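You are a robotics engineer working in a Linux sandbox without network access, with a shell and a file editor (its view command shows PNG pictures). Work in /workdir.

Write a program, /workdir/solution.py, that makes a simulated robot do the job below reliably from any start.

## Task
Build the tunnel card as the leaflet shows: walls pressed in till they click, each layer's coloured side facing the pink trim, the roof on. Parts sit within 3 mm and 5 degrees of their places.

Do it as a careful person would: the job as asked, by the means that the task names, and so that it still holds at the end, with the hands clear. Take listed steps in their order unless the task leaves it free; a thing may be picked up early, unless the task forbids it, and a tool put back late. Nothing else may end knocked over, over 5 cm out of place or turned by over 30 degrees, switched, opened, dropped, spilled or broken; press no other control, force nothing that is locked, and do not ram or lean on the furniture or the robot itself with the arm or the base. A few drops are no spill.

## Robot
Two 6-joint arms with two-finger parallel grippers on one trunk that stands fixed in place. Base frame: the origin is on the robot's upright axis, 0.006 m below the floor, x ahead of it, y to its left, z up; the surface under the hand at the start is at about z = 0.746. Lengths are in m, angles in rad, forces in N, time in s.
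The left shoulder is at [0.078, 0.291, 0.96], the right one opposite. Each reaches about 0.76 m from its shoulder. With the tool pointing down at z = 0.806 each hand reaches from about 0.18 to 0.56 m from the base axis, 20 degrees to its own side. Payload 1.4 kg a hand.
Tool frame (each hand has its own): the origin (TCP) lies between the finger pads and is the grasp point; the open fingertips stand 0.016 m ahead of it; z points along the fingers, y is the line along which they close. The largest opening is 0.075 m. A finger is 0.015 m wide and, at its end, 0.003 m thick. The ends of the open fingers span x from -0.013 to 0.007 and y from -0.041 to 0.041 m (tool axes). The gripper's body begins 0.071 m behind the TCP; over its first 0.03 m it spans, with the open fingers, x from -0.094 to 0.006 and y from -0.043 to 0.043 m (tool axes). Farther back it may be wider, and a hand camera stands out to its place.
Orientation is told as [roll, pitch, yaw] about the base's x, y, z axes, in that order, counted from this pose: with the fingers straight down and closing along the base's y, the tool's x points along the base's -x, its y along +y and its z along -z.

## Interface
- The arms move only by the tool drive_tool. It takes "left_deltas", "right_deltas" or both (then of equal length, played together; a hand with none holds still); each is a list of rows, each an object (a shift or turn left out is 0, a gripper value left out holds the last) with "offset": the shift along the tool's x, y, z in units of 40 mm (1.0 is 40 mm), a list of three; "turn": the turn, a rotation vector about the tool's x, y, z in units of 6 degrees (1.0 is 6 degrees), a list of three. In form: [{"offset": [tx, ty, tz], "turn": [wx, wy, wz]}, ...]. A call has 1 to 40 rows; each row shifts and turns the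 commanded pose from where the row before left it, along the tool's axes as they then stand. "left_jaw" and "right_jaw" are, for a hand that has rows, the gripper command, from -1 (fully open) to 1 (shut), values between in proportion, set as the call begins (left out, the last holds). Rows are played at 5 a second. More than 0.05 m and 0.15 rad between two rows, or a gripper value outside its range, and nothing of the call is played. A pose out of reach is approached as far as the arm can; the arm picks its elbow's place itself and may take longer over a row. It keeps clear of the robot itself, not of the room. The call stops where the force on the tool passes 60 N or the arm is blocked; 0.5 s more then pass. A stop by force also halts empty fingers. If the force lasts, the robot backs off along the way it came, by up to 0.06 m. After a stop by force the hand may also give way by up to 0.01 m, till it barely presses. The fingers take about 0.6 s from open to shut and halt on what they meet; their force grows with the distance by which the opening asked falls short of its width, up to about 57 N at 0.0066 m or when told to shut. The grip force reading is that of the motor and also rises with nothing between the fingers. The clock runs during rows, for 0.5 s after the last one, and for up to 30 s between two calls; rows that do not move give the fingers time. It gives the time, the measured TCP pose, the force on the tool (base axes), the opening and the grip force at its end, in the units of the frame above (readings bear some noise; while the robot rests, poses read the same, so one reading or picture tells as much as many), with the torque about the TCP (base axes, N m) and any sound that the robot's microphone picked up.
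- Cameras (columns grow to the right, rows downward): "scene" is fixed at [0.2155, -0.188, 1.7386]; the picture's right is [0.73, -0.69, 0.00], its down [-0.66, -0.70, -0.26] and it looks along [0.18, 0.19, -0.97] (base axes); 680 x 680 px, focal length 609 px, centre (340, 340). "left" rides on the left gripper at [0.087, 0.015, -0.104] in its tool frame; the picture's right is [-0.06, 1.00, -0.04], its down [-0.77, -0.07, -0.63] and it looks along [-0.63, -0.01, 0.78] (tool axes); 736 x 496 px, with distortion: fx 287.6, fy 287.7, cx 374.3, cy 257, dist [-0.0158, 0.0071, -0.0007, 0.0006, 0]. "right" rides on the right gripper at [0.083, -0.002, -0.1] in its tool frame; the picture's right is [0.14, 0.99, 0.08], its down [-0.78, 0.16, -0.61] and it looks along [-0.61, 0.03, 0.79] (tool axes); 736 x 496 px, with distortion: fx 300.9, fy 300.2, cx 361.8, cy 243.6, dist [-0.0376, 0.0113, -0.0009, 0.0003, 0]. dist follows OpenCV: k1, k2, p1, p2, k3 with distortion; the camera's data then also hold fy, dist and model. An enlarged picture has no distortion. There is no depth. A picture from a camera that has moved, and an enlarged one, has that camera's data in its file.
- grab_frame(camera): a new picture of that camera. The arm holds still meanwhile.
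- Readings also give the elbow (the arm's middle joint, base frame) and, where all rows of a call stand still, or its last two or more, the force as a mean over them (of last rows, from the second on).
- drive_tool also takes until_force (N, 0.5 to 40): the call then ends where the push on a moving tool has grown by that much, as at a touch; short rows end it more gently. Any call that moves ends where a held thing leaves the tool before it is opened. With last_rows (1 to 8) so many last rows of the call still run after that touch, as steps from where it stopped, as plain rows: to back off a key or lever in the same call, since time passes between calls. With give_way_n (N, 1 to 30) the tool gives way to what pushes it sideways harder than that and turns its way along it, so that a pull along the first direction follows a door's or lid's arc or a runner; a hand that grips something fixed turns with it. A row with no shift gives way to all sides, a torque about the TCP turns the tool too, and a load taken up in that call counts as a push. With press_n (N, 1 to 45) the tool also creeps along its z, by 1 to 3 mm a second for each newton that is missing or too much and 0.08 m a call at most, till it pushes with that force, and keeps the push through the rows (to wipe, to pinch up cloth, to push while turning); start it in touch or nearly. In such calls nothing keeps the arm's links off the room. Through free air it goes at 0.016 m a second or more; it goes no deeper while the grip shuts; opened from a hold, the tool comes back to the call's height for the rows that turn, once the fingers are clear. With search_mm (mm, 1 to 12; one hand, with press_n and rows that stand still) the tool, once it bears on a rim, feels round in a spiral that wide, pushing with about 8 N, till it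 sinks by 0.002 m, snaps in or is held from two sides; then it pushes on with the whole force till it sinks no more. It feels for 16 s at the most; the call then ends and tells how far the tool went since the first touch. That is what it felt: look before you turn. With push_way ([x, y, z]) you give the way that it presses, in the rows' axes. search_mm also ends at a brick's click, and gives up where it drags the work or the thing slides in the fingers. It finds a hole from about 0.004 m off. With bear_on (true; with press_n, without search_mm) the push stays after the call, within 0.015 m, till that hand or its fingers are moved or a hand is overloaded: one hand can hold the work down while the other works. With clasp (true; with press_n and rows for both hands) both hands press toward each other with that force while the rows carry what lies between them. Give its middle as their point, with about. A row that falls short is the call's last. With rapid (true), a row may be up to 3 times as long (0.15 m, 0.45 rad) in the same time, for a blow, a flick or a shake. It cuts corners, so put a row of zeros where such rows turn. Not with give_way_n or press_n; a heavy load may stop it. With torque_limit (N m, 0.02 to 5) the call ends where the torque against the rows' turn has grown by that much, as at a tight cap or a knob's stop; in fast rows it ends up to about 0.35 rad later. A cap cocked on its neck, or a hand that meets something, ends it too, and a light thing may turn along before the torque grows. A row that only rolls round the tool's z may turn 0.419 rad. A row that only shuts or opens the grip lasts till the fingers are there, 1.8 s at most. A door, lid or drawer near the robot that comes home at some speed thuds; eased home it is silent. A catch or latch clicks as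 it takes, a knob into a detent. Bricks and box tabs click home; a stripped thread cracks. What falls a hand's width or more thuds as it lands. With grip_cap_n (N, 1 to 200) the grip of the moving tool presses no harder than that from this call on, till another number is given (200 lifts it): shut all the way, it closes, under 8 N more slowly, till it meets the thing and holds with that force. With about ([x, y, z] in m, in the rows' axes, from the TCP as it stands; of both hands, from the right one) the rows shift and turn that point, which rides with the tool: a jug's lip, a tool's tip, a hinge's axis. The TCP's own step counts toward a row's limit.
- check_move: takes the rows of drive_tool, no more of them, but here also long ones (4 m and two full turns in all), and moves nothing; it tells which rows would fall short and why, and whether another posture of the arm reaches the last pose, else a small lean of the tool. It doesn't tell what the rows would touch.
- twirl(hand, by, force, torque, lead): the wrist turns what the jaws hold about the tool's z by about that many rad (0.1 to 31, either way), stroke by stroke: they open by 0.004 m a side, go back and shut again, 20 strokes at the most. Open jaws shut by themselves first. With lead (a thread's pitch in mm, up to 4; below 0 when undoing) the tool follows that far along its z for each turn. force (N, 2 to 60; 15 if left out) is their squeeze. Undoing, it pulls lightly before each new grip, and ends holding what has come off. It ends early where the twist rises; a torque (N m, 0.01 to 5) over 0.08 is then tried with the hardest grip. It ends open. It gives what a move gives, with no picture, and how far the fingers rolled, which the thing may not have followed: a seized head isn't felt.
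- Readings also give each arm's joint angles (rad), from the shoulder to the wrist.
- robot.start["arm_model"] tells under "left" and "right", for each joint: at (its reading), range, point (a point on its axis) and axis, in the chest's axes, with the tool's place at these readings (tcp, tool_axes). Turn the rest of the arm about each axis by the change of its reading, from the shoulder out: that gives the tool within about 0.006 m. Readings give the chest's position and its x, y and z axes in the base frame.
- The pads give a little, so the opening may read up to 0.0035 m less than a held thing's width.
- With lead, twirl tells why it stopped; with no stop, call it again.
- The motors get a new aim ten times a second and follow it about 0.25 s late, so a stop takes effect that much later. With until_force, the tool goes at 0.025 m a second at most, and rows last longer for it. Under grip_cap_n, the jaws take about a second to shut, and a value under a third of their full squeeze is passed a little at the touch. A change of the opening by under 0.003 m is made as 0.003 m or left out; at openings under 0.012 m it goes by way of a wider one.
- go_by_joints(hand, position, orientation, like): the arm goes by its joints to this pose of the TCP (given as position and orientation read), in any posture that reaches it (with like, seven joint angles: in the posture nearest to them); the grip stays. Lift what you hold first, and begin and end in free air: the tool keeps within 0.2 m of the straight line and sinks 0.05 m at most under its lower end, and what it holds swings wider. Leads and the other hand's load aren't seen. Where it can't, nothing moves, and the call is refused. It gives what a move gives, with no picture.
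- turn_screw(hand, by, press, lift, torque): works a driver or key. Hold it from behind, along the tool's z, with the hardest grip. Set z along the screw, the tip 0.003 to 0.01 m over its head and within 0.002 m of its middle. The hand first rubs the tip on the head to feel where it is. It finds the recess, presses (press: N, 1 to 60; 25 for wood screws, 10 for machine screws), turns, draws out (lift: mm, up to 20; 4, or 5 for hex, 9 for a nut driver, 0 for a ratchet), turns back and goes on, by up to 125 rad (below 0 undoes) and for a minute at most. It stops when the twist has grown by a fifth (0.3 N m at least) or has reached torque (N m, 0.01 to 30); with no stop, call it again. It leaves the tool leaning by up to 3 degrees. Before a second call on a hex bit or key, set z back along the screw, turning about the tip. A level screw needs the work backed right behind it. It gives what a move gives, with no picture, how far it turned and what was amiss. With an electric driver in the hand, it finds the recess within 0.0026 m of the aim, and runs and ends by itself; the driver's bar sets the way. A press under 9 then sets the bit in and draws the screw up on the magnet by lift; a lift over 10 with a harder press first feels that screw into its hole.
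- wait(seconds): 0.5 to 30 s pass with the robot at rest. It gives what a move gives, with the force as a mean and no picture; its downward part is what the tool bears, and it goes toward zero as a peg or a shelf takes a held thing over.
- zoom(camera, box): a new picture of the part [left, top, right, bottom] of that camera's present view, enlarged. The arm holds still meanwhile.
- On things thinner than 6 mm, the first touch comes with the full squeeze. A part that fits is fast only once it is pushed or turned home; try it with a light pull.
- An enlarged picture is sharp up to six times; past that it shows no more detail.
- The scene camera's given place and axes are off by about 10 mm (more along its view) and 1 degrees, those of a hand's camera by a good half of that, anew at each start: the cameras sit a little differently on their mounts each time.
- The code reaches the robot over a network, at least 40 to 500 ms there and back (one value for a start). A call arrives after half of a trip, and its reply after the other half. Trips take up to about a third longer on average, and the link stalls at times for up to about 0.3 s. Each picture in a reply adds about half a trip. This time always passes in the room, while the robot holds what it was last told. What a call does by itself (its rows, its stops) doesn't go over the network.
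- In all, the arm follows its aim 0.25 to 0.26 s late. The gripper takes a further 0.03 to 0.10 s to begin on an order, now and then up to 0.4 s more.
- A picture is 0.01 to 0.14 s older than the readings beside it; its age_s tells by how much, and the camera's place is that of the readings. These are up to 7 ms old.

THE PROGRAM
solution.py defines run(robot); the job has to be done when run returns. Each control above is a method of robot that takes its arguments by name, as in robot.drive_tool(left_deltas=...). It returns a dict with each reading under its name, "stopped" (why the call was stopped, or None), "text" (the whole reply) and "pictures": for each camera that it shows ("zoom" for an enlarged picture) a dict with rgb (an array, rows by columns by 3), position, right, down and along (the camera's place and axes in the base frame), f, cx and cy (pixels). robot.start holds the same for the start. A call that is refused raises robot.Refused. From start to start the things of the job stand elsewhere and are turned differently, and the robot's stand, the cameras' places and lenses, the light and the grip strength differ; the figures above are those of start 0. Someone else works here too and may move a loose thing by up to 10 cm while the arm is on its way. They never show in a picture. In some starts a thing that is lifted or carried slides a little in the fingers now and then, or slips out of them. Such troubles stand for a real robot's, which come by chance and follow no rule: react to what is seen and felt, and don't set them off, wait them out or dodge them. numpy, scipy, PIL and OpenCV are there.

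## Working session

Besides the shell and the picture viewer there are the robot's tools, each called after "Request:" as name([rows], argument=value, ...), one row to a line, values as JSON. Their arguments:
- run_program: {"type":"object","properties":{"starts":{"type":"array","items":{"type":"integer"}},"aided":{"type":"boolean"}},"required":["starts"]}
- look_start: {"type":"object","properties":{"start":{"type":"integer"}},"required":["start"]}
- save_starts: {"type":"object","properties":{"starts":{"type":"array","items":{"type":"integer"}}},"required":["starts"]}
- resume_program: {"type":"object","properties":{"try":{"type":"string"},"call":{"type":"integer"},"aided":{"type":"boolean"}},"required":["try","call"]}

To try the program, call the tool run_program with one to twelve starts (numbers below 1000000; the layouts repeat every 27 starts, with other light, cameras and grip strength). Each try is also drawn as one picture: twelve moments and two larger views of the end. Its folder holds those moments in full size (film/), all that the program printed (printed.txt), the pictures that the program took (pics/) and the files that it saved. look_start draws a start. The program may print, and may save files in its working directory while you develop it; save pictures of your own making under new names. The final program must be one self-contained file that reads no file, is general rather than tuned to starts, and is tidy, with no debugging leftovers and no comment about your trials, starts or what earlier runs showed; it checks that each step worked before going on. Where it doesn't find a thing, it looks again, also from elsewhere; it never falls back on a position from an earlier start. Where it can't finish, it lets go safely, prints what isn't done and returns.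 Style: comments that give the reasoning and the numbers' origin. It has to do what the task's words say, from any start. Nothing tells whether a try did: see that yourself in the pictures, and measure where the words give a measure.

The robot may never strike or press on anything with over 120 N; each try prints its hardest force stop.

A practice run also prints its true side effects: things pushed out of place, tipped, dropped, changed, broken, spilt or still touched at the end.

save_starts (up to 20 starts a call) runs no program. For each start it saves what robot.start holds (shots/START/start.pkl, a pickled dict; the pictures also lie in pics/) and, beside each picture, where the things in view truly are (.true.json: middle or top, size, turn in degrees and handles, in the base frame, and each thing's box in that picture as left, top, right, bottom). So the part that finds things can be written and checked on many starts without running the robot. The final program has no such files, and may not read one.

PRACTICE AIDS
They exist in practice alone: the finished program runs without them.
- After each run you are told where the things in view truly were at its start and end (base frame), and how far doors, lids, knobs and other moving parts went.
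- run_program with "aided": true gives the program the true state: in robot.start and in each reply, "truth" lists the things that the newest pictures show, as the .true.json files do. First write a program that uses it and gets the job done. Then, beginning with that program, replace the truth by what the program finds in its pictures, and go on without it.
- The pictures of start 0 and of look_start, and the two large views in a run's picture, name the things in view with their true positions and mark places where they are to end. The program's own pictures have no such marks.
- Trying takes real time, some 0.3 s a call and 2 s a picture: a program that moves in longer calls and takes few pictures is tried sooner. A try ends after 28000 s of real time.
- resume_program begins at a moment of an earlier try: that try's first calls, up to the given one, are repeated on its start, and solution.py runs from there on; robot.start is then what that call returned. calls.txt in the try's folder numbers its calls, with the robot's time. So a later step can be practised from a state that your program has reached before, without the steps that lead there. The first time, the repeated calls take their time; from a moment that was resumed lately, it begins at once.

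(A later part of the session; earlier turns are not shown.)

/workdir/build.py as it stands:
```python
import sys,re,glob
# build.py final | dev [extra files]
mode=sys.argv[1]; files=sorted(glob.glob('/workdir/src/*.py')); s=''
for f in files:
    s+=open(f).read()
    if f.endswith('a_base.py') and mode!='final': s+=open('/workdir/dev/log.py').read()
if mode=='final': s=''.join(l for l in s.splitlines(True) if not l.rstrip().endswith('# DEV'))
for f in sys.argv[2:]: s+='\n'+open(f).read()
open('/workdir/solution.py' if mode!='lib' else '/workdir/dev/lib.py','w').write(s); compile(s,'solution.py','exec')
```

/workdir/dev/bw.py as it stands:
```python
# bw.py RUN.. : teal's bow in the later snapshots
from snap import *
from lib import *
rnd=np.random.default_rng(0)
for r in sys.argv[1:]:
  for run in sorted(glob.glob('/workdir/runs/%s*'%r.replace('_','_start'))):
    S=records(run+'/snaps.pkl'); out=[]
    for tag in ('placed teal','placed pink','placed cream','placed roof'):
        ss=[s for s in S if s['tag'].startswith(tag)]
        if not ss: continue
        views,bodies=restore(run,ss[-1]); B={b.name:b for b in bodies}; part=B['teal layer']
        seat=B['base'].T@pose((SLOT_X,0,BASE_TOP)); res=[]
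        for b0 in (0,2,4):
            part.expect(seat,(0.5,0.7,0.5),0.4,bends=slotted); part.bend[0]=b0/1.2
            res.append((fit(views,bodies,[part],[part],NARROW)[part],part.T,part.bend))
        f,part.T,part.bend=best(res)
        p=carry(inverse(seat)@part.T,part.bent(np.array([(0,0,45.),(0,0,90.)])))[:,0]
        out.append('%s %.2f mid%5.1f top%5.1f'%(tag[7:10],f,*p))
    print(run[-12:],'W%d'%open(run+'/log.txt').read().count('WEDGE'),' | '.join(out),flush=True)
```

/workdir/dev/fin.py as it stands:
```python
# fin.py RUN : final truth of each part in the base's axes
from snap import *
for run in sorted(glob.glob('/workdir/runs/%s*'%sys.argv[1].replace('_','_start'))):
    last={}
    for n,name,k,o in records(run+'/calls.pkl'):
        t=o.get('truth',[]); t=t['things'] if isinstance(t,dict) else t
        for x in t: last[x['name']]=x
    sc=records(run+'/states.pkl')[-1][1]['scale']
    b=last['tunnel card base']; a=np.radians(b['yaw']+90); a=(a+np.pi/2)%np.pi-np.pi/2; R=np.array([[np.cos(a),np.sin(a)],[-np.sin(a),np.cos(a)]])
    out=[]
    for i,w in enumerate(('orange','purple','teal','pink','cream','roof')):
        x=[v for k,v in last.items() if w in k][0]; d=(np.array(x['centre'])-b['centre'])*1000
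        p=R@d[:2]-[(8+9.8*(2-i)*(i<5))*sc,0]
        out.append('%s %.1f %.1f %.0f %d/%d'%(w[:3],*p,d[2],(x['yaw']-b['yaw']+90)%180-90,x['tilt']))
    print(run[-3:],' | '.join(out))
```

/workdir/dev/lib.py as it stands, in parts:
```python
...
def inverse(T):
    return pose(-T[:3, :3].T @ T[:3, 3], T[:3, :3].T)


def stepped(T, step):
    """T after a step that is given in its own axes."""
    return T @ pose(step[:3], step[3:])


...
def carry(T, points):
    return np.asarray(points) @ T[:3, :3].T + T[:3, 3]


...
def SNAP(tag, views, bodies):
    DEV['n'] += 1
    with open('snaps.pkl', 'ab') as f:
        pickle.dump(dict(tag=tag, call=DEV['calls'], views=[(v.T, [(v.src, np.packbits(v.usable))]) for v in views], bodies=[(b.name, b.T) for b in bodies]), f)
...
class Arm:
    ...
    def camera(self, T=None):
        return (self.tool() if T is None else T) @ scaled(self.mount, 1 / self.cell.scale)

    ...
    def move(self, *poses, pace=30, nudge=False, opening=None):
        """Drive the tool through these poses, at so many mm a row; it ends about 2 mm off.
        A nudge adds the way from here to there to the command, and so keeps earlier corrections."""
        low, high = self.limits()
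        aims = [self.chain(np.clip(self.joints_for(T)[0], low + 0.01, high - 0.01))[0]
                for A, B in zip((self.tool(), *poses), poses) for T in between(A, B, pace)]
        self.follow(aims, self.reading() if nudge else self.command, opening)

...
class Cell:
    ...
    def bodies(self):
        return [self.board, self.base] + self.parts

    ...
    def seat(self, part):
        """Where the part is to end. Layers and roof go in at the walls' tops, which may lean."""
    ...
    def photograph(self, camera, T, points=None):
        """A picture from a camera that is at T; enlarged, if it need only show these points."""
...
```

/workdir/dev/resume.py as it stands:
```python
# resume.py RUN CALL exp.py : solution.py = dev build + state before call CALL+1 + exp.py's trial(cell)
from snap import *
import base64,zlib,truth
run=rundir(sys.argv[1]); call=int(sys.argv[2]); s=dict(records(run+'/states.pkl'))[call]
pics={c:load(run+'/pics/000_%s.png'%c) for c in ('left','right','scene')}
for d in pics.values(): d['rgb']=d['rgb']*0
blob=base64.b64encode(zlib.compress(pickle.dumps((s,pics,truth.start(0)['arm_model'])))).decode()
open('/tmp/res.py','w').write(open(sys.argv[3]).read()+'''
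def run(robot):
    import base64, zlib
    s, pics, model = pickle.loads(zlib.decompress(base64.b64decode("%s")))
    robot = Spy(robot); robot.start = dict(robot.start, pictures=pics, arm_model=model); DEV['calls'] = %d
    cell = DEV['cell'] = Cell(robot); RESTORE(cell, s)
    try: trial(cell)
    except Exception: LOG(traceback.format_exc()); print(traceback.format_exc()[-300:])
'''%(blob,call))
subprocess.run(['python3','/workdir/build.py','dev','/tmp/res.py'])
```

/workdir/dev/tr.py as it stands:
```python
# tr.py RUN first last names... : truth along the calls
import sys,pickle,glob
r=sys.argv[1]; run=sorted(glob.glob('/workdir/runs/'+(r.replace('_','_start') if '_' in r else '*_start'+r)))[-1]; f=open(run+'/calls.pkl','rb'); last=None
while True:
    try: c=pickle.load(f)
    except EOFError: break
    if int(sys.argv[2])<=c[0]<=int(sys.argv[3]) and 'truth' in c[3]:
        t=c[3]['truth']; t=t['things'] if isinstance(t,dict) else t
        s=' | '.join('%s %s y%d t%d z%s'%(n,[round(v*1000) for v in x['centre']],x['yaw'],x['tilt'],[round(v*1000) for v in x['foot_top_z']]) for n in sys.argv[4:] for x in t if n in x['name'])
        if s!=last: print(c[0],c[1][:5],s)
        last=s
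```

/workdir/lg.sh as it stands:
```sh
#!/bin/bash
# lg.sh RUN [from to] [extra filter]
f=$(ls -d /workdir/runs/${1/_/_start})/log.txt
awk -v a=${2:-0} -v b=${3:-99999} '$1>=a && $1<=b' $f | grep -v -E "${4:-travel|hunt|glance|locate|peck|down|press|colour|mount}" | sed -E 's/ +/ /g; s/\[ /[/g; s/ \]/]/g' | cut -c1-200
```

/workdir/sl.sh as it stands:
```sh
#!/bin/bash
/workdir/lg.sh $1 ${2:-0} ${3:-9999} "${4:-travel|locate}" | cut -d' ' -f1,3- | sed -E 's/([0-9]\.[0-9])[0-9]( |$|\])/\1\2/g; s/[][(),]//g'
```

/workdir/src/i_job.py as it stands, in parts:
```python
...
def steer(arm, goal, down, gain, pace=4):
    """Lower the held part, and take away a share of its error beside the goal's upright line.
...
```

Request:
run_program(starts=[120,121,124,135,136,137,138,139,140,141,142,143], aided=true)

```text
start 120: the program ran to its end; ended at 655 s after 444 calls; force stops 0; side effects: none; picture: runs/074_start120/film.png
truly, at the start (base frame, m): orange sky layer middle [0.361, -0.2, 0.791], turned -96.0 degrees; purple hill layer middle [0.561, 0.148, 0.784], turned -96.0 degrees; teal tree layer middle [0.393, 0.165, 0.786], turned -96.0 degrees; pink tulip layer middle [0.444, -0.208, 0.79], turned -96.0 degrees; cream window layer middle [0.473, 0.157, 0.792], turned -95.0 degrees; tunnel card roof middle [0.537, -0.25, 0.761], turned 73.0 degrees; white grooved wall middle [0.506, 0.274, 0.798], turned 84.0 degrees; white grooved wall middle [0.373, -0.322, 0.798], turned 83.0 degrees; tunnel card base middle [0.459, -0.026, 0.754], turned -96.0 degrees; blue project board middle [0.457, -0.025, 0.753], turned -96.0 degrees
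truly, at the end (base frame, m): orange sky layer middle [0.486, -0.03, 0.802], turned -96.0 degrees; purple hill layer middle [0.477, -0.029, 0.795], turned -96.0 degrees; teal tree layer middle [0.468, -0.028, 0.798], turned -96.0 degrees; pink tulip layer middle [0.458, -0.026, 0.801], turned -96.0 degrees; cream window layer middle [0.448, -0.025, 0.803], turned -96.0 degrees; tunnel card roof middle [0.468, -0.028, 0.853], turned 84.0 degrees; white grooved wall middle [0.474, 0.033, 0.802], turned 84.0 degrees; white grooved wall middle [0.461, -0.088, 0.802], turned 83.0 degrees; tunnel card base middle [0.46, -0.027, 0.754], turned -96.0 degrees; blue project board middle [0.457, -0.025, 0.753], turned -96.0 degrees
The tunnel card is built.

start 121: the program ran to its end; ended at 606 s after 488 calls; force stops 0; side effects: none; picture: runs/074_start121/film.png
truly, at the start (base frame, m): orange sky layer middle [0.307, -0.314, 0.8], turned -94.0 degrees; purple hill layer middle [0.5, 0.045, 0.793], turned -94.0 degrees; teal tree layer middle [0.329, 0.057, 0.795], turned -94.0 degrees; pink tulip layer middle [0.39, -0.32, 0.799], turned -94.0 degrees; cream window layer middle [0.412, 0.051, 0.801], turned -94.0 degrees; tunnel card roof middle [0.459, -0.375, 0.769], turned 69.0 degrees; white grooved wall middle [0.44, 0.171, 0.807], turned 86.0 degrees; white grooved wall middle [0.342, -0.412, 0.807], turned 82.0 degrees; tunnel card base middle [0.4, -0.135, 0.762], turned -94.0 degrees; blue project board middle [0.399, -0.134, 0.761], turned -94.0 degrees; beech feed block middle [0.369, 0.649, 0.774], turned -87.0 degrees; black bearing clamp middle [0.4, 0.729, 0.756], turned -91.0 degrees; tunnel card leaflet middle [0.693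, -0.119, 0.881], turned -93.0 degrees; silver bearing block middle [0.404, 0.779, 0.767], turned -94.0 degrees; parts rest middle [0.535, 0.714, 0.76], turned -94.0 degrees
truly, at the end (base frame, m): orange sky layer middle [0.424, -0.14, 0.812], turned -95.0 degrees; purple hill layer middle [0.415, -0.138, 0.804], turned -95.0 degrees; teal tree layer middle [0.406, -0.138, 0.807], turned -95.0 degrees; pink tulip layer middle [0.396, -0.137, 0.81], turned -95.0 degrees; cream window layer middle [0.386, -0.136, 0.812], turned -95.0 degrees; tunnel card roof middle [0.405, -0.137, 0.863], turned 85.0 degrees; white grooved wall middle [0.411, -0.077, 0.811], turned 85.0 degrees; white grooved wall middle [0.4, -0.199, 0.811], turned 85.0 degrees; tunnel card base middle [0.398, -0.137, 0.762], turned -95.0 degrees; blue project board middle [0.399, -0.135, 0.761], turned -94.0 degrees; beech feed block middle [0.369, 0.649, 0.774], turned -87.0 degrees
The tunnel card is built.

start 124: the program ran to its end; ended at 910 s after 578 calls; force stops 0; side effects: none; picture: runs/074_start124/film.png
truly, at the start (base frame, m): orange sky layer middle [0.435, -0.304, 0.802], turned -95.0 degrees; purple hill layer middle [0.631, 0.058, 0.794], turned -95.0 degrees; teal tree layer middle [0.459, 0.072, 0.797], turned -95.0 degrees; pink tulip layer middle [0.517, -0.31, 0.8], turned -95.0 degrees; cream window layer middle [0.541, 0.065, 0.802], turned -95.0 degrees; tunnel card roof middle [0.602, -0.372, 0.771], turned 105.0 degrees; white grooved wall middle [0.572, 0.187, 0.809], turned 85.0 degrees; white grooved wall middle [0.463, -0.43, 0.809], turned 85.0 degrees; beech feed block middle [0.492, 0.633, 0.776], turned -114.0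 degrees
truly, at the end (base frame, m): orange sky layer middle [0.536, -0.122, 0.813], turned -94.0 degrees; purple hill layer middle [0.526, -0.122, 0.806], turned -94.0 degrees; teal tree layer middle [0.517, -0.122, 0.808], turned -94.0 degrees; pink tulip layer middle [0.507, -0.121, 0.812], turned -94.0 degrees; cream window layer middle [0.497, -0.12, 0.814], turned -94.0 degrees; tunnel card roof middle [0.516, -0.122, 0.865], turned -94.0 degrees; white grooved wall middle [0.52, -0.059, 0.813], turned 86.0 degrees; white grooved wall middle [0.512, -0.184, 0.813], turned 86.0 degrees; tunnel card base middle [0.508, -0.121, 0.763], turned -94.0 degrees; blue project board middle [0.505, -0.115, 0.762], turned -92.0 degrees
The tunnel card is built.

start 135: the program ran to its end; ended at 682 s after 442 calls; force stops 0; side effects: none; picture: runs/074_start135/film.png
truly, at the start (base frame, m): orange sky layer middle [0.38, -0.215, 0.797], turned -94.0 degrees; purple hill layer middle [0.57, 0.143, 0.79], turned -94.0 degrees; teal tree layer middle [0.4, 0.155, 0.793], turned -94.0 degrees; pink tulip layer middle [0.461, -0.22, 0.796], turned -94.0 degrees; cream window layer middle [0.483, 0.149, 0.798], turned -94.0 degrees; tunnel card roof middle [0.549, -0.272, 0.767], turned 83.0 degrees; white grooved wall middle [0.511, 0.269, 0.805], turned 86.0 degrees; white grooved wall middle [0.409, -0.339, 0.805], turned 86.0 degrees; tunnel card base middle [0.472, -0.036, 0.76], turned -94.0 degrees; blue project board middle [0.47, -0.035, 0.759], turned -94.0 degrees
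truly, at the end (base frame, m): orange sky layer middle [0.499, -0.041, 0.809], turned -94.0 degrees; purple hill layer middle [0.49, -0.04, 0.802], turned -94.0 degrees; teal tree layer middle [0.48, -0.04, 0.804], turned -94.0 degrees; pink tulip layer middle [0.471, -0.039, 0.808], turned -94.0 degrees; cream window layer middle [0.461, -0.038, 0.81], turned -94.0 degrees; tunnel card roof middle [0.48, -0.04, 0.86], turned 86.0 degrees; white grooved wall middle [0.485, 0.022, 0.809], turned 86.0 degrees; white grooved wall middle [0.476, -0.101, 0.809], turned 86.0 degrees; tunnel card base middle [0.472, -0.039, 0.76], turned -94.0 degrees; blue project board middle [0.47, -0.035, 0.759], turned -94.0 degrees
The tunnel card is built.

start 136: the program ran to its end; ended at 821 s after 586 calls; force stops 0; side effects: none; picture: runs/074_start136/film.png
truly, at the start (base frame, m): orange sky layer middle [0.352, -0.17, 0.783], turned -92.0 degrees; purple hill layer middle [0.526, 0.189, 0.776], turned -92.0 degrees; teal tree layer middle [0.358, 0.195, 0.778], turned -92.0 degrees; pink tulip layer middle [0.432, -0.173, 0.782], turned -92.0 degrees; cream window layer middle [0.438, 0.192, 0.784], turned -92.0 degrees; tunnel card roof middle [0.505, -0.21, 0.754], turned 113.0 degrees; white grooved wall middle [0.454, 0.286, 0.791], turned 77.0 degrees; white grooved wall middle [0.384, -0.292, 0.791], turned 88.0 degrees; beech feed block middle [0.391, 0.826, 0.757], turned -79.0 degrees
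truly, at the end (base frame, m): orange sky layer middle [0.464, -0.037, 0.795], turned -103.0 degrees; purple hill layer middle [0.456, -0.034, 0.788], turned -103.0 degrees; teal tree layer middle [0.447, -0.033, 0.79], turned -103.0 degrees; pink tulip layer middle [0.437, -0.03, 0.793], turned -103.0 degrees; cream window layer middle [0.428, -0.028, 0.795], turned -103.0 degrees; tunnel card roof middle [0.447, -0.032, 0.845], turned 77.0 degrees; white grooved wall middle [0.46, 0.026, 0.794], turned 77.0 degrees; white grooved wall middle [0.433, -0.092, 0.794], turned 77.0 degrees; tunnel card base middle [0.439, -0.031, 0.746], turned -103.0 degrees; blue project board middle [0.433, 0.009, 0.745], turned -92.0 degrees
Setback: the base is not to be seen.
Setback: the base is not to be seen.
The tunnel card is built.

start 137: the program ran to its end; ended at 921 s after 585 calls; force stops 0; side effects: none; picture: runs/074_start137/film.png
truly, at the start (base frame, m): orange sky layer middle [0.35, -0.221, 0.799], turned -93.0 degrees; purple hill layer middle [0.534, 0.14, 0.791], turned -93.0 degrees; teal tree layer middle [0.363, 0.15, 0.794], turned -93.0 degrees; pink tulip layer middle [0.431, -0.225, 0.797], turned -93.0 degrees; cream window layer middle [0.448, 0.145, 0.799], turned -93.0 degrees; tunnel card roof middle [0.517, -0.259, 0.769], turned -93.0 degrees; white grooved wall middle [0.472, 0.265, 0.806], turned 87.0 degrees; white grooved wall middle [0.381, -0.345, 0.806], turned 87.0 degrees; tunnel card base middle [0.438, -0.04, 0.761], turned -93.0 degrees; blue project board middle [0.436, -0.04, 0.76], turned -93.0 degrees; tunnel card leaflet middle [0.723, -0.021, 0.88], turned -94.0 degrees
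truly, at the end (base frame, m): orange sky layer middle [0.471, -0.055, 0.81], turned -94.0 degrees; purple hill layer middle [0.462, -0.054, 0.803], turned -94.0 degrees; teal tree layer middle [0.453, -0.053, 0.805], turned -94.0 degrees; pink tulip layer middle [0.443, -0.053, 0.809], turned -94.0 degrees; cream window layer middle [0.433, -0.053, 0.811], turned -94.0 degrees; tunnel card roof middle [0.452, -0.054, 0.861], turned 86.0 degrees; white grooved wall middle [0.456, 0.008, 0.81], turned 87.0 degrees; white grooved wall middle [0.448, -0.115, 0.81], turned 86.0 degrees; tunnel card base middle [0.444, -0.053, 0.761], turned -94.0 degrees; blue project board middle [0.436, -0.04, 0.76], turned -93.0 degrees
The tunnel card is built.

start 138: the program ran to its end; ended at 678 s after 535 calls; force stops 0; side effects: none; picture: runs/074_start138/film.png
truly, at the start (base frame, m): orange sky layer middle [0.39, -0.247, 0.794], turned -84.0 degrees; purple hill layer middle [0.52, 0.144, 0.786], turned -84.0 degrees; teal tree layer middle [0.348, 0.127, 0.789], turned -84.0 degrees; pink tulip layer middle [0.474, -0.238, 0.792], turned -84.0 degrees; cream window layer middle [0.432, 0.135, 0.794], turned -84.0 degrees; tunnel card roof middle [0.566, -0.259, 0.763], turned -84.0 degrees; white grooved wall middle [0.422, 0.285, 0.801], turned 90.0 degrees; white grooved wall middle [0.442, -0.366, 0.801], turned 96.0 degrees; tunnel card base middle [0.453, -0.052, 0.755], turned -84.0 degrees; blue project board middle [0.451, -0.052, 0.754], turned -84.0 degrees
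truly, at the end (base frame, m): orange sky layer middle [0.48, -0.05, 0.805], turned -84.0 degrees; purple hill layer middle [0.47, -0.051, 0.798], turned -84.0 degrees; teal tree layer middle [0.462, -0.052, 0.8], turned -84.0 degrees; pink tulip layer middle [0.451, -0.053, 0.804], turned -84.0 degrees; cream window layer middle [0.442, -0.055, 0.806], turned -84.0 degrees; tunnel card roof middle [0.461, -0.053, 0.857], turned 96.0 degrees; white grooved wall middle [0.454, 0.01, 0.805], turned 96.0 degrees; white grooved wall middle [0.468, -0.114, 0.805], turned 96.0 degrees; tunnel card base middle [0.453, -0.053, 0.755], turned -84.0 degrees; blue project board middle [0.451, -0.052, 0.754], turned -84.0 degrees
The tunnel card is built.

start 139: the program ran to its end; ended at 611 s after 449 calls; force stops 0; side effects: none; picture: runs/074_start139/film.png
truly, at the start (base frame, m): orange sky layer middle [0.315, -0.2, 0.787], turned -97.0 degrees; purple hill layer middle [0.511, 0.133, 0.78], turned -97.0 degrees; teal tree layer middle [0.35, 0.151, 0.783], turned -97.0 degrees; pink tulip layer middle [0.393, -0.209, 0.786], turned -97.0 degrees; cream window layer middle [0.429, 0.142, 0.788], turned -97.0 degrees; tunnel card roof middle [0.473, -0.246, 0.759], turned -97.0 degrees; white grooved wall middle [0.46, 0.255, 0.794], turned 83.0 degrees; white grooved wall middle [0.338, -0.32, 0.794], turned 83.0 degrees; tunnel card base middle [0.41, -0.033, 0.751], turned -97.0 degrees; blue project board middle [0.408, -0.033, 0.75], turned -97.0 degrees; tunnel card leaflet middle [0.702, -0.009, 0.871], turned -95.0 degrees
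truly, at the end (base frame, m): orange sky layer middle [0.435, -0.038, 0.798], turned -96.0 degrees; purple hill layer middle [0.426, -0.037, 0.792], turned -96.0 degrees; teal tree layer middle [0.417, -0.036, 0.794], turned -96.0 degrees; pink tulip layer middle [0.408, -0.036, 0.797], turned -96.0 degrees; cream window layer middle [0.399, -0.035, 0.799], turned -96.0 degrees; tunnel card roof middle [0.416, -0.037, 0.847], turned -96.0 degrees; white grooved wall middle [0.423, 0.022, 0.798], turned 84.0 degrees; white grooved wall middle [0.411, -0.095, 0.798], turned 84.0 degrees; tunnel card base middle [0.41, -0.036, 0.751], turned -96.0 degrees; blue project board middle [0.408, -0.033, 0.75], turned -97.0 degrees
The tunnel card is built.

start 140: the program ran to its end; ended at 674 s after 456 calls; force stops 0; side effects: none; picture: runs/074_start140/film.png
truly, at the start (base frame, m): orange sky layer middle [0.366, -0.279, 0.793], turned -87.0 degrees; purple hill layer middle [0.51, 0.106, 0.785], turned -87.0 degrees; teal tree layer middle [0.337, 0.096, 0.788], turned -87.0 degrees; pink tulip layer middle [0.448, -0.274, 0.792], turned -87.0 degrees; cream window layer middle [0.422, 0.101, 0.794], turned -87.0 degrees; tunnel card roof middle [0.533, -0.324, 0.762], turned 100.0 degrees; white grooved wall middle [0.434, 0.225, 0.8], turned 93.0 degrees; white grooved wall middle [0.41, -0.4, 0.8], turned 93.0 degrees; beech feed block middle [0.324, 0.685, 0.767], turned -52.0 degrees; tunnel card base middle [0.434, -0.087, 0.754], turned -87.0 degrees; blue project board middle [0.432, -0.087, 0.753], turned -87.0 degrees; black hand wheel middle [0.463, 0.679, 0.784], turned -86.0 degrees; black bearing clamp middle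 [0.323, 0.769, 0.749], turned -83.0 degrees; silver bearing block middle [0.32, 0.819, 0.76], turned -86.0 degrees; parts rest middle [0.458, 0.772, 0.752], turned -87.0 degrees
truly, at the end (base frame, m): orange sky layer middle [0.461, -0.087, 0.805], turned -87.0 degrees; purple hill layer middle [0.451, -0.088, 0.797], turned -87.0 degrees; teal tree layer middle [0.442, -0.088, 0.8], turned -87.0 degrees; pink tulip layer middle [0.432, -0.089, 0.803], turned -87.0 degrees; cream window layer middle [0.422, -0.09, 0.805], turned -87.0 degrees; tunnel card roof middle [0.441, -0.089, 0.856], turned 93.0 degrees; white grooved wall middle [0.438, -0.027, 0.804], turned 93.0 degrees; white grooved wall middle [0.445, -0.151, 0.804], turned 93.0 degrees; tunnel card base middle [0.434, -0.089, 0.754], turned -87.0 degrees; blue project board middle [0.432, -0.087, 0.753], turned -87.0 degrees
The tunnel card is built.

start 141: the program ran to its end; ended at 697 s after 461 calls; force stops 0; side effects: none; picture: runs/074_start141/film.png
truly, at the start (base frame, m): orange sky layer middle [0.358, -0.216, 0.796], turned -94.0 degrees; purple hill layer middle [0.549, 0.144, 0.788], turned -94.0 degrees; teal tree layer middle [0.379, 0.155, 0.791], turned -94.0 degrees; pink tulip layer middle [0.443, -0.221, 0.794], turned -94.0 degrees; cream window layer middle [0.46, 0.149, 0.796], turned -94.0 degrees; tunnel card roof middle [0.529, -0.256, 0.765], turned -94.0 degrees; white grooved wall middle [0.489, 0.27, 0.803], turned 86.0 degrees; white grooved wall middle [0.391, -0.34, 0.803], turned 86.0 degrees; tunnel card base middle [0.452, -0.036, 0.758], turned -94.0 degrees; blue project board middle [0.45, -0.036, 0.757], turned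 -94.0 degrees
truly, at the end (base frame, m): orange sky layer middle [0.479, -0.037, 0.807], turned -92.0 degrees; purple hill layer middle [0.47, -0.036, 0.8], turned -93.0 degrees; teal tree layer middle [0.46, -0.037, 0.802], turned -92.0 degrees; pink tulip layer middle [0.451, -0.036, 0.806], turned -92.0 degrees; cream window layer middle [0.441, -0.036, 0.808], turned -92.0 degrees; tunnel card roof middle [0.461, -0.036, 0.858], turned -92.0 degrees; white grooved wall middle [0.463, 0.025, 0.807], turned 88.0 degrees; white grooved wall middle [0.458, -0.098, 0.807], turned 88.0 degrees; tunnel card base middle [0.452, -0.036, 0.758], turned -92.0 degrees; blue project board middle [0.45, -0.036, 0.757], turned -94.0 degrees
The tunnel card is built.

start 142: the program ran to its end; ended at 561 s after 403 calls; force stops 0; side effects: none; picture: runs/074_start142/film.png
truly, at the start (base frame, m): orange sky layer middle [0.37, -0.33, 0.791], turned -93.0 degrees; purple hill layer middle [0.549, 0.024, 0.784], turned -93.0 degrees; teal tree layer middle [0.383, 0.031, 0.786], turned -93.0 degrees; pink tulip layer middle [0.452, -0.334, 0.79], turned -93.0 degrees; cream window layer middle [0.463, 0.027, 0.792], turned -93.0 degrees; tunnel card roof middle [0.536, -0.366, 0.762], turned -93.0 degrees; white grooved wall middle [0.502, 0.145, 0.798], turned 88.0 degrees; white grooved wall middle [0.392, -0.427, 0.798], turned 88.0 degrees; tunnel card base middle [0.457, -0.153, 0.754], turned -93.0 degrees; blue project board middle [0.456, -0.153, 0.753], turned -93.0 degrees; beech feed block middle [0.437, 0.585, 0.768], turned -133.0 degrees; black hand wheel middle [0.565, 0.603, 0.785], turned -92.0 degrees; black bearing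 clamp middle [0.435, 0.71, 0.749], turned -89.0 degrees; silver bearing block middle [0.437, 0.76, 0.761], turned -92.0 degrees; tunnel card leaflet middle [0.733, -0.152, 0.873], turned -95.0 degrees; parts rest middle [0.57, 0.698, 0.753], turned -93.0 degrees
truly, at the end (base frame, m): orange sky layer middle [0.485, -0.156, 0.802], turned -92.0 degrees; purple hill layer middle [0.476, -0.155, 0.795], turned -92.0 degrees; teal tree layer middle [0.467, -0.155, 0.797], turned -92.0 degrees; pink tulip layer middle [0.457, -0.154, 0.801], turned -92.0 degrees; cream window layer middle [0.448, -0.154, 0.803], turned -92.0 degrees; tunnel card roof middle [0.465, -0.155, 0.852], turned -93.0 degrees; white grooved wall middle [0.469, -0.095, 0.802], turned 87.0 degrees; white grooved wall middle [0.463, -0.215, 0.802], turned 88.0 degrees; tunnel card base middle [0.458, -0.154, 0.754], turned -92.0 degrees; blue project board middle [0.456, -0.153, 0.753], turned -93.0 degrees; beech feed block middle [0.437, 0.585, 0.768], turned -133.0 degrees
The tunnel card is built.

start 143: the program ran to its end; ended at 685 s after 457 calls; force stops 0; side effects: none; picture: runs/074_start143/film.png
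truly, at the start (base frame, m): orange sky layer middle [0.406, -0.31, 0.797], turned -92.0 degrees; purple hill layer middle [0.592, 0.062, 0.79], turned -92.0 degrees; teal tree layer middle [0.417, 0.07, 0.792], turned -92.0 degrees; pink tulip layer middle [0.49, -0.314, 0.796], turned -92.0 degrees; cream window layer middle [0.502, 0.066, 0.798], turned -93.0 degrees; tunnel card roof middle [0.589, -0.345, 0.766], turned -129.0 degrees; white grooved wall middle [0.527, 0.19, 0.805], turned 88.0 degrees; white grooved wall middle [0.44, -0.437, 0.805], turned 88.0 degrees; tunnel card base middle [0.496, -0.124, 0.758], turned -92.0 degrees; blue project board middle [0.494, -0.124, 0.757], turned -92.0 degrees
truly, at the end (base frame, m): orange sky layer middle [0.494, -0.123, 0.809], turned -90.0 degrees; purple hill layer middle [0.484, -0.122, 0.802], turned -90.0 degrees; teal tree layer middle [0.474, -0.123, 0.804], turned -90.0 degrees; pink tulip layer middle [0.464, -0.122, 0.808], turned -90.0 degrees; cream window layer middle [0.455, -0.122, 0.81], turned -90.0 degrees; tunnel card roof middle [0.475, -0.123, 0.861], turned -90.0 degrees; white grooved wall middle [0.475, -0.06, 0.809], turned 89.0 degrees; white grooved wall middle [0.474, -0.186, 0.809], turned 89.0 degrees; tunnel card base middle [0.466, -0.123, 0.758], turned -90.0 degrees; blue project board middle [0.466, -0.12, 0.757], turned -91.0 degrees; beech feed block middle [0.493, 0.598, 0.771], turned -116.0 degrees
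The tunnel card is built.
```

```bash
cd /workdir && cp -r src src_074 && python3 dev/sum.py 074; grep -c "heard: pop" runs/074*/log.txt | grep -v ":0"; cd dev; OMP_NUM_THREADS=1 python3 fin.py 074; OMP_NUM_THREADS=1 python3 bw.py 074
```

```text
120 lef:0 P18/2/1 w78(0.78 3 0 -6 0 -2 0) rig:0 P18/1/1 ora:0 s20 w172(0.63 1 -3 -1 -2 -0 0) w193(0.41 -6 5 3 3 0 4) pur:1 s44 w249(0.81 -0 4 1 -1 0 1) tea:0 s29 pin:0 s29 cre:0 s29 roo:0 P6/1/0
121 lef:0 P12/1/1 rig:0 P6/1/1 ora:0 s20 pur:0 c87 pur:0 c66 s29 w278(0.41 6 2 -2 2 -0 2) w283(0.84 3 0 0 0 -0 2) tea:1 s23 p329(0.89 -0.5 0.6 5.0 0.7 0.1 0.3) P6/2/0 pin:0 s29 p398(0.83 -0.5 2.2 0.2 0.0 0.1 0.4) cre:0 s29 roo:0 P6/0/0
124 wide10(0.272) w38(0.75 1 0 -3 -0 -1 -0) lef:0 P6/1/1 rig:1 P12/0/1 ora:0 s32 wide202(0.559) w213(0.91 0 -3 1 0 0 0) pur:0 c64 s26 tea:0 c94 w330(0.40 -2 2 -1 2 0 3) tea:2 c47 s26 w416(0.82 3 1 0 -0 -0 -0) w432(0.45 11 -4 1 -0 -0 0) pin:1 s26 cre:0 s26 roo:0 P6/0/0
135 lef:0 P15/2/1 rig:0 P9/1/1 ora:0 s20 wide160(0.469) w167(0.83 0 -3 -1 0 -0 -0) pur:0 s26 tea:0 s26 w294(0.45 10 -3 -2 -3 -0 7) pin:1 c66 s29 cre:0 s29 roo:0 P6/0/0
136 lef:1 P12/1/1 rig:0 P15/1/1 ora:0 s20 pur:0 c88 w216(0.86 -3 0 -2 1 0 2) w228(0.62 6 -7 1 0 -1 4) w233(0.94 3 -0 1 -1 -0 -2) pur:2 c88 !268<base is not to be seen> !274<base is not to be seen> w300(0.41 9 0 -4 1 -0 -0) w316(0.34 -0 -12 1 -5 0 2) pur:2 s26 tea:0 s29 w452(0.49 8 -1 -0 -1 -1 10) pin:1 s32 cre:0 s29 roo:0 P6/1/0
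137 lef:0 P21/1/1 rig:1 P18/1/1 ora:0 s20 w201(0.68 -3 -0 -1 -0 0 1) w206(0.90 -4 -1 0 0 0 -1) w218(0.66 6 -1 -0 -0 -0 3) w223(0.92 3 1 -0 -0 -0 1) pur:3 c87 w269(0.83 1 1 0 -0 0 -2) pur:0 s26 w310(0.84 -0 3 0 -0 -0 0) tea:0 c63 c72 w357(0.84 5 -0 -0 0 -0 0) c84 c92 tea:0 s29 pin:0 s29 cre:1 s29 roo:0 P6/0/0
138 lef:0 P33/3/1 rig:1 P39/3/1 ora:0 s20 pur:0 s29 tea:0 s29 w323(0.76 3 0 -0 -0 -0 5) w343(0.37 12 -2 1 0 -0 10) w358(0.48 17 8 -11 9 -0 1) w380(0.38 5 -2 -5 2 -0 2) pin:4 c66 s29 cre:0 s29 roo:0 P6/2/0
139 w37(0.75 1 0 -8 0 -0 0) w50(0.82 1 -0 -3 -0 -1 0) lef:0 P12/2/1 rig:0 P15/1/1 ora:1 s20 pur:0 s32 w235(0.88 -0 3 2 -0 -0 0) tea:0 c89 tea:0 s29 pin:0 s29 cre:0 s32 roo:0 P6/1/0
140 wide10(0.336) lef:0 P15/1/1 rig:0 P21/1/1 ora:0 s20 w181(0.95 -4 -0 0 -0 0 -1) pur:0 s26 tea:0 s29 w301(0.43 6 5 -1 3 -0 6) w317(0.42 -5 6 -3 4 -0 5) pin:2 s23 cre:0 s29 roo:0 P6/1/0
141 lef:0 P36/3/1 rig:0 P33/2/1 ora:0 s20 pur:0 s26 tea:0 c89 tea:0 s29 pin:0 s29 cre:1 s29 roo:0 P6/2/0
142 lef:0 P15/1/1 w73(0.84 1 0 -5 0 -1 -0) rig:0 P12/1/1 ora:0 s20 w179(0.79 -3 -0 0 -0 -0 -0) pur:0 s29 tea:0 s29 pin:0 s29 cre:0 s29 roo:0 P6/1/0
143 lef:0 P27/2/1 rig:0 P36/4/1 ora:0 s26 pur:0 s38 tea:0 s23 pin:0 s29 cre:0 s26 roo:0 P6/1/0
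120 ora -0.4 -0.3 48 0/0 | pur -0.0 -0.2 41 0/0 | tea 0.4 -0.2 44 0/0 | pin -0.4 0.8 47 0/0 | cre -1.0 0.7 49 0/0 | roo 0.4 -0.2 99 0/0
121 ora -0.8 -0.7 50 0/0 | pur -0.4 0.5 42 0/0 | tea 0.2 -0.3 45 0/0 | pin -0.2 -0.2 48 0/0 | cre -0.7 -0.0 50 0/0 | roo -0.9 0.6 101 0/0
124 ora 0.5 1.0 50 0/0 | pur 0.3 0.3 43 0/0 | tea 1.1 -0.4 45 0/0 | pin 0.8 -0.1 49 0/0 | cre 0.5 0.2 51 0/0 | roo 0.1 -0.4 102 0/0
135 ora 0.1 -0.1 49 0/0 | pur 0.6 0.3 42 0/0 | tea 0.2 -0.4 44 0/1 | pin 0.8 -0.1 48 0/0 | cre 0.3 0.2 50 0/0 | roo 0.2 -0.4 100 0/0
136 ora -0.9 -0.2 49 0/0 | pur 0.1 0.9 42 0/0 | tea 0.5 -0.1 44 0/0 | pin -0.4 0.5 47 0/0 | cre -0.2 0.4 49 0/0 | roo 0.3 0.8 99 0/0
137 ora 0.2 -0.1 49 0/0 | pur 0.7 0.3 42 0/0 | tea 1.2 0.6 44 0/0 | pin 0.8 -0.1 48 0/0 | cre 0.3 -0.8 50 0/0 | roo 0.3 -0.4 100 0/0
138 ora -0.2 0.2 50 0/0 | pur -0.5 0.2 43 0/0 | tea 1.1 0.1 45 0/0 | pin -0.2 0.2 49 0/0 | cre 0.3 -0.8 51 0/0 | roo 0.0 -0.8 102 0/0
139 ora -0.6 0.6 47 0/0 | pur -0.6 0.7 41 0/0 | tea -0.5 0.7 43 0/0 | pin -0.3 -0.2 46 0/0 | cre -0.2 -0.2 48 0/0 | roo -1.4 -0.4 96 0/0
140 ora -0.2 0.6 51 0/0 | pur -0.6 0.1 43 0/0 | tea 0.1 0.6 46 0/0 | pin -0.2 0.1 49 0/0 | cre -0.6 -0.4 51 0/0 | roo -0.9 -0.4 102 0/0
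141 ora 0.1 -0.1 49 0/0 | pur 0.6 0.6 42 -1/0 | tea 0.2 -0.7 44 0/0 | pin 0.8 -0.0 48 0/0 | cre 0.3 -0.4 50 0/0 | roo 1.2 0.3 100 0/0
142 ora 0.8 -1.1 48 0/0 | pur 1.1 -0.4 41 0/0 | tea 1.4 -0.7 43 0/0 | pin 0.7 -0.0 47 0/0 | cre 1.1 -0.3 49 0/0 | roo -0.6 -0.8 98 -1/0
143 ora 0.4 0.0 51 0/0 | pur 0.2 1.0 44 0/0 | tea 0.0 0.0 46 0/0 | pin -0.2 1.0 50 0/0 | cre 0.6 1.0 52 0/0 | roo 1.0 0.0 103 0/0
074_start120 W0 tea 0.94 mid -0.7 top  0.5 | pin 0.93 mid  0.0 top  0.5 | cre 0.94 mid  0.3 top  0.5 | roo 0.90 mid -1.6 top  0.5
074_start121 W0 tea 0.83 mid  0.1 top -0.1 | pin 0.97 mid -0.1 top -0.1 | cre 0.95 mid  1.2 top  0.1 | roo 0.87 mid -0.9 top  0.7
074_start124 W0 tea 0.97 mid -0.5 top -0.3 | pin 0.87 mid  2.2 top  2.6 | cre 0.91 mid  1.2 top  2.7 | roo 0.95 mid  2.5 top  2.8
074_start135 W0 tea 0.95 mid  0.1 top  0.2 | pin 0.95 mid  0.3 top  0.6 | cre 0.96 mid -0.1 top -0.2 | roo 0.89 mid  0.1 top -0.1
074_start136 W0 tea 0.98 mid -0.2 top -0.1 | pin 0.93 mid  1.6 top  0.2 | cre 0.88 mid  0.3 top  0.3 | roo 0.94 mid  0.1 top  0.2
074_start137 W0 tea 0.97 mid -0.4 top -0.7 | pin 0.92 mid  2.6 top  1.9 | cre 0.86 mid  1.6 top  1.5 | roo 0.96 mid  0.7 top  1.6
074_start138 W0 tea 0.89 mid  2.9 top  3.0 | pin 0.94 mid  1.4 top  3.0 | cre 0.82 mid  2.8 top  3.1 | roo 0.91 mid  1.5 top  3.2
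074_start139 W0 tea 0.96 mid  0.2 top  0.4 | pin 0.96 mid  0.2 top  0.5 | cre 0.91 mid  2.6 top  0.4 | roo 0.93 mid  0.2 top  0.5
074_start140 W0 tea 0.95 mid  0.4 top  0.2 | pin 0.94 mid  2.3 top  0.9 | cre 0.89 mid  2.0 top  0.4 | roo 0.96 mid -0.3 top  0.4
074_start141 W0 tea 0.94 mid  0.4 top  0.1 | pin 0.92 mid  0.2 top  0.3 | cre 0.90 mid  2.0 top  0.3 | roo 0.95 mid -0.9 top  0.3
074_start142 W0 tea 0.96 mid  0.4 top  0.5 | pin 0.91 mid -0.1 top  0.7 | cre 0.88 mid  1.4 top  0.7 | roo 0.95 mid  0.1 top  0.3
074_start143 W0 tea 0.94 mid  1.6 top  1.8 | pin 0.92 mid  2.9 top  1.8 | cre 0.92 mid  1.4 top  1.9 | roo 0.95 mid  0.8 top  1.8
```

```bash
cd /workdir && ./sl.sh 074_136 198 300 "travel|locate|hunt" | cut -c1-170 | tail -75; python3 dev/tr.py 074_136 250 290 purple base
```

```text
198 peck -2.9 0.2 -0.3 -3.4 -0.0 0.0 0.1 1.6 -0.7 1.9
199 peck -4.5 -0.0 0.4 -5.0 0.0 0.1 0.1 2.0 -2.1 1.6
200 peck -6.1 0.1 0.3 -7.2 0.0 0.1 0.1 4.5 -1.8 2.2
202 watch purple layer 0.885 0.0 0.7 -6.9 0.0 -0.0 0.2 slid -0.3 -0. 0.1 0.0 -0.0 -0. base -0.4 0.4 -0.1 bend 0.181
202 IN purple layer 0
208 CAUGHT purple layer 0 5.3 -1.0 8.6 89:0.2-0.10.5 88:-0.9-1.32.1
214 glance right 0.947 -0.1 -0.8 0.7 -0.1 0.0 -0.0 0.962
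216 by parts 0.5 0.5 0.5 0.5 0.5 0.5 0.5 0.5
216 by parts 0.4 0.4 0.4 0.4 0.4 0.4 0.4 0.4
216 watch purple layer 0.862 -4.0 -0.0 4.3 0.9 0.9 2.7 slid -2.9 0.1 -1.6 0.6 0.5 1.8 base 1.3 2.9 -0.4 bend 8.743
217 peck 2.7 -1.9 -0.4 2.7 0.3 0.2 1.1 6.8 -5.0 0.6
218 peck 5.0 1.1 -0.1 4.9 0.0 -0.0 0.0 -6.6 3.6 -3.6
219 peck 3.2 -0.2 -0.8 3.1 -0.0 0.0 0.0 5.6 -3.1 1.0
220 peck 1.2 -0.3 -0.7 1.2 -0.1 0.1 -0.0 5.7 -5.1 2.1
221 peck -0.4 -0.0 0.0 -0.0 -0.1 0.0 0.1 6.8 -4.2 1.2
222 peck -2.0 0.5 -0.5 -1.2 -0.2 -0.0 -0.0 -2.2 0.5 -1.6
223 peck -3.6 0.9 -1.7 -0.5 -0.2 -0.2 -0.0 -6.8 2.9 -3.2
224 peck -5.2 1.5 -1.8 -1.9 -0.3 -0.3 -0.0 3.7 -1.9 3.4
225 peck -6.8 2.3 -2.7 -4.3 -0.5 -0.4 -0. 3.9 -2.1 2.7
228 by parts 0.5 0.5 0.5 0.5 0.5 0.5 0.6 0.6
228 by parts 0.4 0.4 0.4 0.4 0.4 0.4 0.4 0.4
228 watch purple layer 0.624 7.3 -2.3 -2.3 -0.5 -1.5 3.2 slid 6.2 -7.3 0.6 0.2 -1.0 3.5 base 1.2 2.6 -0.6 bend 12.353
231 glance right 0.939 0.1 -0.1 0.6 -0.1 0.0 -0.3 0.962
233 watch purple layer 0.935 3.2 3.1 8.6 -0.2 -0.1 -1.8 slid 2.6 -0.1 1.1 -0.6 -0.3 -1.8 base 1.1 -4.8 -0.5 bend 0.1
234 peck 7.6 0.9 1.7 7.5 -0.1 0.2 -0.9 3.7 -1.0 1.7
235 peck 3.4 -1.2 1.0 3.4 0.2 0.2 -0.1 7.6 -4.1 1.7
236 peck 2.8 0.3 0.5 2.8 0.1 0.1 0.1 7.2 -3.1 0.5
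237 peck 1.2 0.2 0.8 0.8 0.1 0.0 0.2 2.3 -0.8 -1.0
238 peck 1.2 0.1 -0.1 1.2 0. -0.0 0.1 7.5 -3.7 1.2
239 peck -0.4 -1.2 0.2 -0.7 -0. 0.0 0.1 7.3 -3.9 2.3
240 peck -2.0 0.1 -0.0 -0.0 -0.1 -0.1 -0.1 -3.8 1.7 -1.5
241 peck -3.6 0.8 -0.9 -0.4 -0.1 -0.3 -0.1 3.2 -1.2 2.9
242 peck -5.2 2.0 -1.4 -1.6 -0.2 -0.5 -0.1 5.8 -2.2 4.0
246 glance right 0.916 -0.1 -0.6 0.4 -0.0 -0. -0. 0.962
248 watch purple layer 0.9 -0.8 -0.2 7.5 0.2 0.0 -0.0 slid -0.2 -0.1 0.0 0.0 -0.0 -0.0 base 1.1 -4.8 -0.5 bend 0.039
249 peck 1.9 -2.1 1.6 1.9 0.4 0.5 -0.0 4.4 -2.3 1.3
250 peck 1.9 -0.2 0.6 1.1 0.1 0.0 -0.0 6.4 -5.3 1.2
251 peck 0.3 0.3 0.7 -0.1 0.1 -0.0 -0.0 6.4 -2.9 1.0
252 peck -1.3 -0.4 0.4 -2.7 0.1 0.0 -0.0 7.4 -3.0 1.5
253 peck -2.9 0.1 0.3 -3.1 0.1 -0.0 -0.0 -4.4 2.7 -2.2
254 peck -4.5 -0. 0.4 -4.2 0.1 -0.0 -0.0 5.8 -2.9 2.7
255 peck -6.1 0.1 0.7 -5.6 0.1 -0.0 -0.0 3.7 -2.1 1.3
256 peck -7.7 -0.2 0.1 -8.0 0.1 -0.0 -0.0 5.1 -3.4 1.7
258 watch purple layer 0.864 -0.4 0.4 -8.4 0.1 0.0 0.0 slid 0.4 0.0 0.3 -0.0 -0.0 -0.0 base 1.0 -5.1 -0.6 bend 0.083
258 IN purple layer 2
262 CAUGHT purple layer 1 6.6 -1.5 7.2 89:0.60.61.4 88:2.5-0.92.6
268 glance right 0.936 -0.3 -0.7 0.6 -0.0 0.0 0.0 0.962
268 TROUBLE the base is not to be seen
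273 glance right 0.913 -0.0 0.1 0.0 0.0 -0.0 -0.0 0.962
274 glance left 0.911 -0.1 0.1 0.2 -0.0 -0.0 0. 0.963
274 TROUBLE the base is not to be seen
279 glance right 0.906 -0.1 -0.0 -0.6 0.0 -0.0 0.0 0.963
280 glance left 0.907 0.0 -0.2 0.5 0.0 0.0 -0.0 0.963
280 watch purple layer 0.894 -12.3 38.6 25.4 0.1 0.6 11.7 slid -0.2 0.2 0.0 0.0 0.0 -0.1 base 5.1 -40.7 -10.8 bend 0.029
284 glance right 0.941 -0.4 -0.0 0.4 -0.0 0.0 -0.0 0.963
285 glance left 0.898 -3.1 -3.9 -3.0 -0.0 0.1 -0.5 0.963
285 watch purple layer 0.807 -1.9 5.7 20.9 0.0 -0.0 -1.2 slid 0.4 -0.5 -0.0 -0.0 0.0 0. base 5.2 -41.0 -10.7 bend 0.206
287 glance right 0.933 0.0 -0.3 0.2 -0.0 0.0 -0.0 0.963
289 watch purple layer 0.893 -0.6 -1.5 7.2 0.0 0.3 -0.5 slid 0.1 0.3 -0.0 0.1 0.0 0.1 base 5.2 -40.8 -10.7 bend 1.795
290 peck 1.3 -2.0 -0.6 1.3 -0.1 0.4 0.0 9.1 -5.4 2.2
291 peck 1.7 0.3 -0.7 1.6 -0.0 -0.0 0.0 -5.0 2.9 -2.4
292 peck 1.3 0.3 -0.3 1.2 -0.0 -0.0 0.0 -3.8 2.5 -2.9
293 peck -0.3 -0.5 0.1 -0.3 0.0 0.0 0.1 -2.6 1.3 -1.5
294 peck -1.9 -0.4 0.1 -0.4 0.0 0.0 0.1 -1.4 -0.4 0.3
295 peck -3.5 0.1 0.2 -2.7 0.0 0.0 0.1 7.4 -3.8 2.6
296 peck -5.1 -0.1 0.4 -4.6 -0.0 0.0 0.0 9.4 -5.4 4.3
297 peck -6.7 0.0 0.5 -5.1 -0.0 -0.0 0.1 7.8 -5.0 4.8
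298 peck -8.3 0.4 0.0 -6.4 -0.1 -0.1 0.2 7.7 -4.5 5.4
300 watch purple layer 0.406 10.0 -2.0 -8.6 0.6 -0.7 -0.5 slid 8.6 0.4 -3.8 0.7 -0.3 -0.4 base 5.1 -40.9 -10.7 bend 6.106
250 drive purple [453, 4, 881] y-92 t0 z[827, 935] | base [436, 5, 746] y-93 t0 z[740, 752]
251 drive purple [453, 4, 880] y-92 t0 z[826, 934] | base [436, 5, 746] y-93 t0 z[740, 752]
252 drive purple [453, 4, 877] y-92 t1 z[823, 932] | base [436, 5, 746] y-93 t0 z[740, 752]
253 drive purple [453, 4, 877] y-92 t1 z[823, 931] | base [436, 5, 746] y-93 t0 z[740, 752]
254 drive purple [453, 4, 876] y-92 t5 z[823, 930] | base [436, 5, 746] y-93 t0 z[740, 752]
255 drive purple [453, 4, 875] y-92 t0 z[821, 929] | base [436, 4, 746] y-93 t0 z[740, 752]
256 drive purple [453, 4, 873] y-92 t0 z[818, 927] | base [436, 4, 746] y-93 t0 z[740, 752]
259 drive purple [453, 3, 874] y-92 t1 z[820, 928] | base [436, 4, 746] y-93 t0 z[740, 752]
262 drive purple [454, 3, 873] y-92 t3 z[819, 926] | base [436, 4, 746] y-93 t0 z[740, 752]
263 drive purple [451, 3, 874] y-92 t2 z[821, 928] | base [435, 3, 747] y-94 t1 z[740, 753]
264 drive purple [450, 4, 878] y-92 t3 z[825, 932] | base [433, 2, 749] y-95 t2 z[740, 757]
265 drive purple [449, 5, 883] y-92 t3 z[829, 937] | base [432, -1, 751] y-97 t4 z[740, 763]
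266 drive purple [450, 4, 889] y-92 t3 z[835, 943] | base [434, -6, 755] y-97 t7 z[740, 770]
269 drive purple [450, 5, 903] y-92 t1 z[848, 957] | base [439, -16, 764] y-97 t13 z[740, 787]
270 drive purple [451, 5, 902] y-92 t1 z[848, 956] | base [437, -17, 763] y-99 t14 z[740, 786]
271 drive purple [451, 5, 907] y-92 t1 z[853, 961] | base [435, -22, 767] y-101 t16 z[740, 793]
272 drive purple [451, 5, 907] y-92 t2 z[853, 961] | base [436, -22, 767] y-101 t16 z[740, 793]
275 drive purple [450, 6, 920] y-92 t0 z[866, 975] | base [435, -35, 776] y-106 t24 z[740, 812]
277 drive purple [452, 5, 905] y-92 t1 z[851, 960] | base [439, -30, 746] y-103 t0 z[740, 752]
282 drive purple [455, -28, 901] y-104 t1 z[846, 955] | base [439, -30, 746] y-103 t0 z[740, 752]
283 drive purple [455, -28, 901] y-104 t1 z[847, 955] | base [439, -30, 746] y-103 t0 z[740, 752]
286 drive purple [454, -35, 888] y-103 t0 z[834, 942] | base [439, -30, 746] y-103 t0 z[740, 752]
290 drive purple [453, -36, 883] y-103 t0 z[829, 937] | base [439, -30, 746] y-103 t0 z[740, 752]
```

```bash
cd /workdir/dev && cat > x1.py <<'EOF'
def tb(cell):
    t = cell.state.get('truth', []); t = t['things'] if isinstance(t, dict) else t
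    return [(x['name'][:3], [round(v * 1000) for v in x['centre']], x['tilt']) for x in t if 'base' in x['name'] or 'purple' in x['name']]
def corner(cell, tag):
    views = []
    for arm in cell.arms:
        zone = carry(cell.base.T, list(product((0, 40), (50, 70), (90, 125))))
        views.append(cell.photograph(arm.name, arm.camera(), zone))
    SNAP(tag, views, cell.bodies())
def trial(cell):
    part = cell.parts[3]; arm = part.arm; arm.held = part
    corner(cell, 'caught')
    goal = cell.seat(part)
    for gain in (0, 0.2): steer(arm, goal, -5.5, gain); print('up', tb(cell))
    corner(cell, 'raised')
    P = part.T
    for name, step in (('y', (0, 2.5, 0, 0, 0, 0)), ('x', (3, 0, 0, 0, 0, 0)), ('roll', (0, 0, 0, 0.04, 0, 0)), ('yaw', (0, 0, 0, 0, 0, 0.07)), ('lean', (0, 0, 0, 0, 0.08, 0))):
        step = np.array(step, float)
        arm.move(*[stepped(P, s * step) @ inverse(arm.grip) for s in (-1, 1, -1, 1, 0)], pace=10, nudge=True)
        print(name, tb(cell))
EOF
OMP_NUM_THREADS=1 python3 resume.py 074_136 262 x1.py
```

```text
(no output)
```

Request:
resume_program(try="runs/074_start136", call=262, aided=true)

```text
start 136: the program ran to its end; ended at 402 s after 11 calls; force stops 0; side effects: tunnel hill is still touched; picture: runs/075_start136/film.png
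truly, at the start (base frame, m): orange sky layer middle [0.352, -0.17, 0.783], turned -92.0 degrees; purple hill layer middle [0.526, 0.189, 0.776], turned -92.0 degrees; teal tree layer middle [0.358, 0.195, 0.778], turned -92.0 degrees; pink tulip layer middle [0.432, -0.173, 0.782], turned -92.0 degrees; cream window layer middle [0.438, 0.192, 0.784], turned -92.0 degrees; tunnel card roof middle [0.505, -0.21, 0.754], turned 113.0 degrees; white grooved wall middle [0.454, 0.286, 0.791], turned 77.0 degrees; white grooved wall middle [0.384, -0.292, 0.791], turned 88.0 degrees; beech feed block middle [0.391, 0.826, 0.757], turned -79.0 degrees
truly, at the end (base frame, m): orange sky layer middle [0.462, 0.003, 0.795], turned -93.0 degrees; purple hill layer middle [0.451, 0.003, 0.876], turned -93.0 degrees; teal tree layer middle [0.358, 0.195, 0.778], turned -92.0 degrees; pink tulip layer middle [0.432, -0.173, 0.782], turned -92.0 degrees; cream window layer middle [0.438, 0.192, 0.784], turned -92.0 degrees; tunnel card roof middle [0.505, -0.21, 0.754], turned 113.0 degrees; white grooved wall middle [0.446, 0.064, 0.794], turned 86.0 degrees; white grooved wall middle [0.439, -0.057, 0.794], turned 87.0 degrees; tunnel card base middle [0.435, 0.004, 0.746], turned -93.0 degrees; blue project board middle [0.433, 0.01, 0.745], turned -92.0 degrees; tunnel card leaflet middle [0.717, 0.082, 0.865], turned -93.0 degrees
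up [('pur', [451, 3, 874], 2), ('tun', [435, 3, 747], 1)]
up [('pur', [450, 4, 878], 2), ('tun', [433, 3, 749], 2)]
y [('pur', [451, 4, 877], 1), ('tun', [434, 3, 748], 1)]
x [('pur', [453, 4, 877], 1), ('tun', [437, 2, 747], 1)]
roll [('pur', [455, 0, 880], 8), ('tun', [434, 4, 746], 0)]
yaw [('pur', [452, 2, 880], 1), ('tun', [434, 4, 746], 0)]
lean [('pur', [451, 3, 876], 2), ('tun', [435, 4, 746], 0)]
```

```bash
cd /workdir/dev && OMP_NUM_THREADS=1 python3 snap.py 075_136 0 1 -raw
```

```text
(no output)
```

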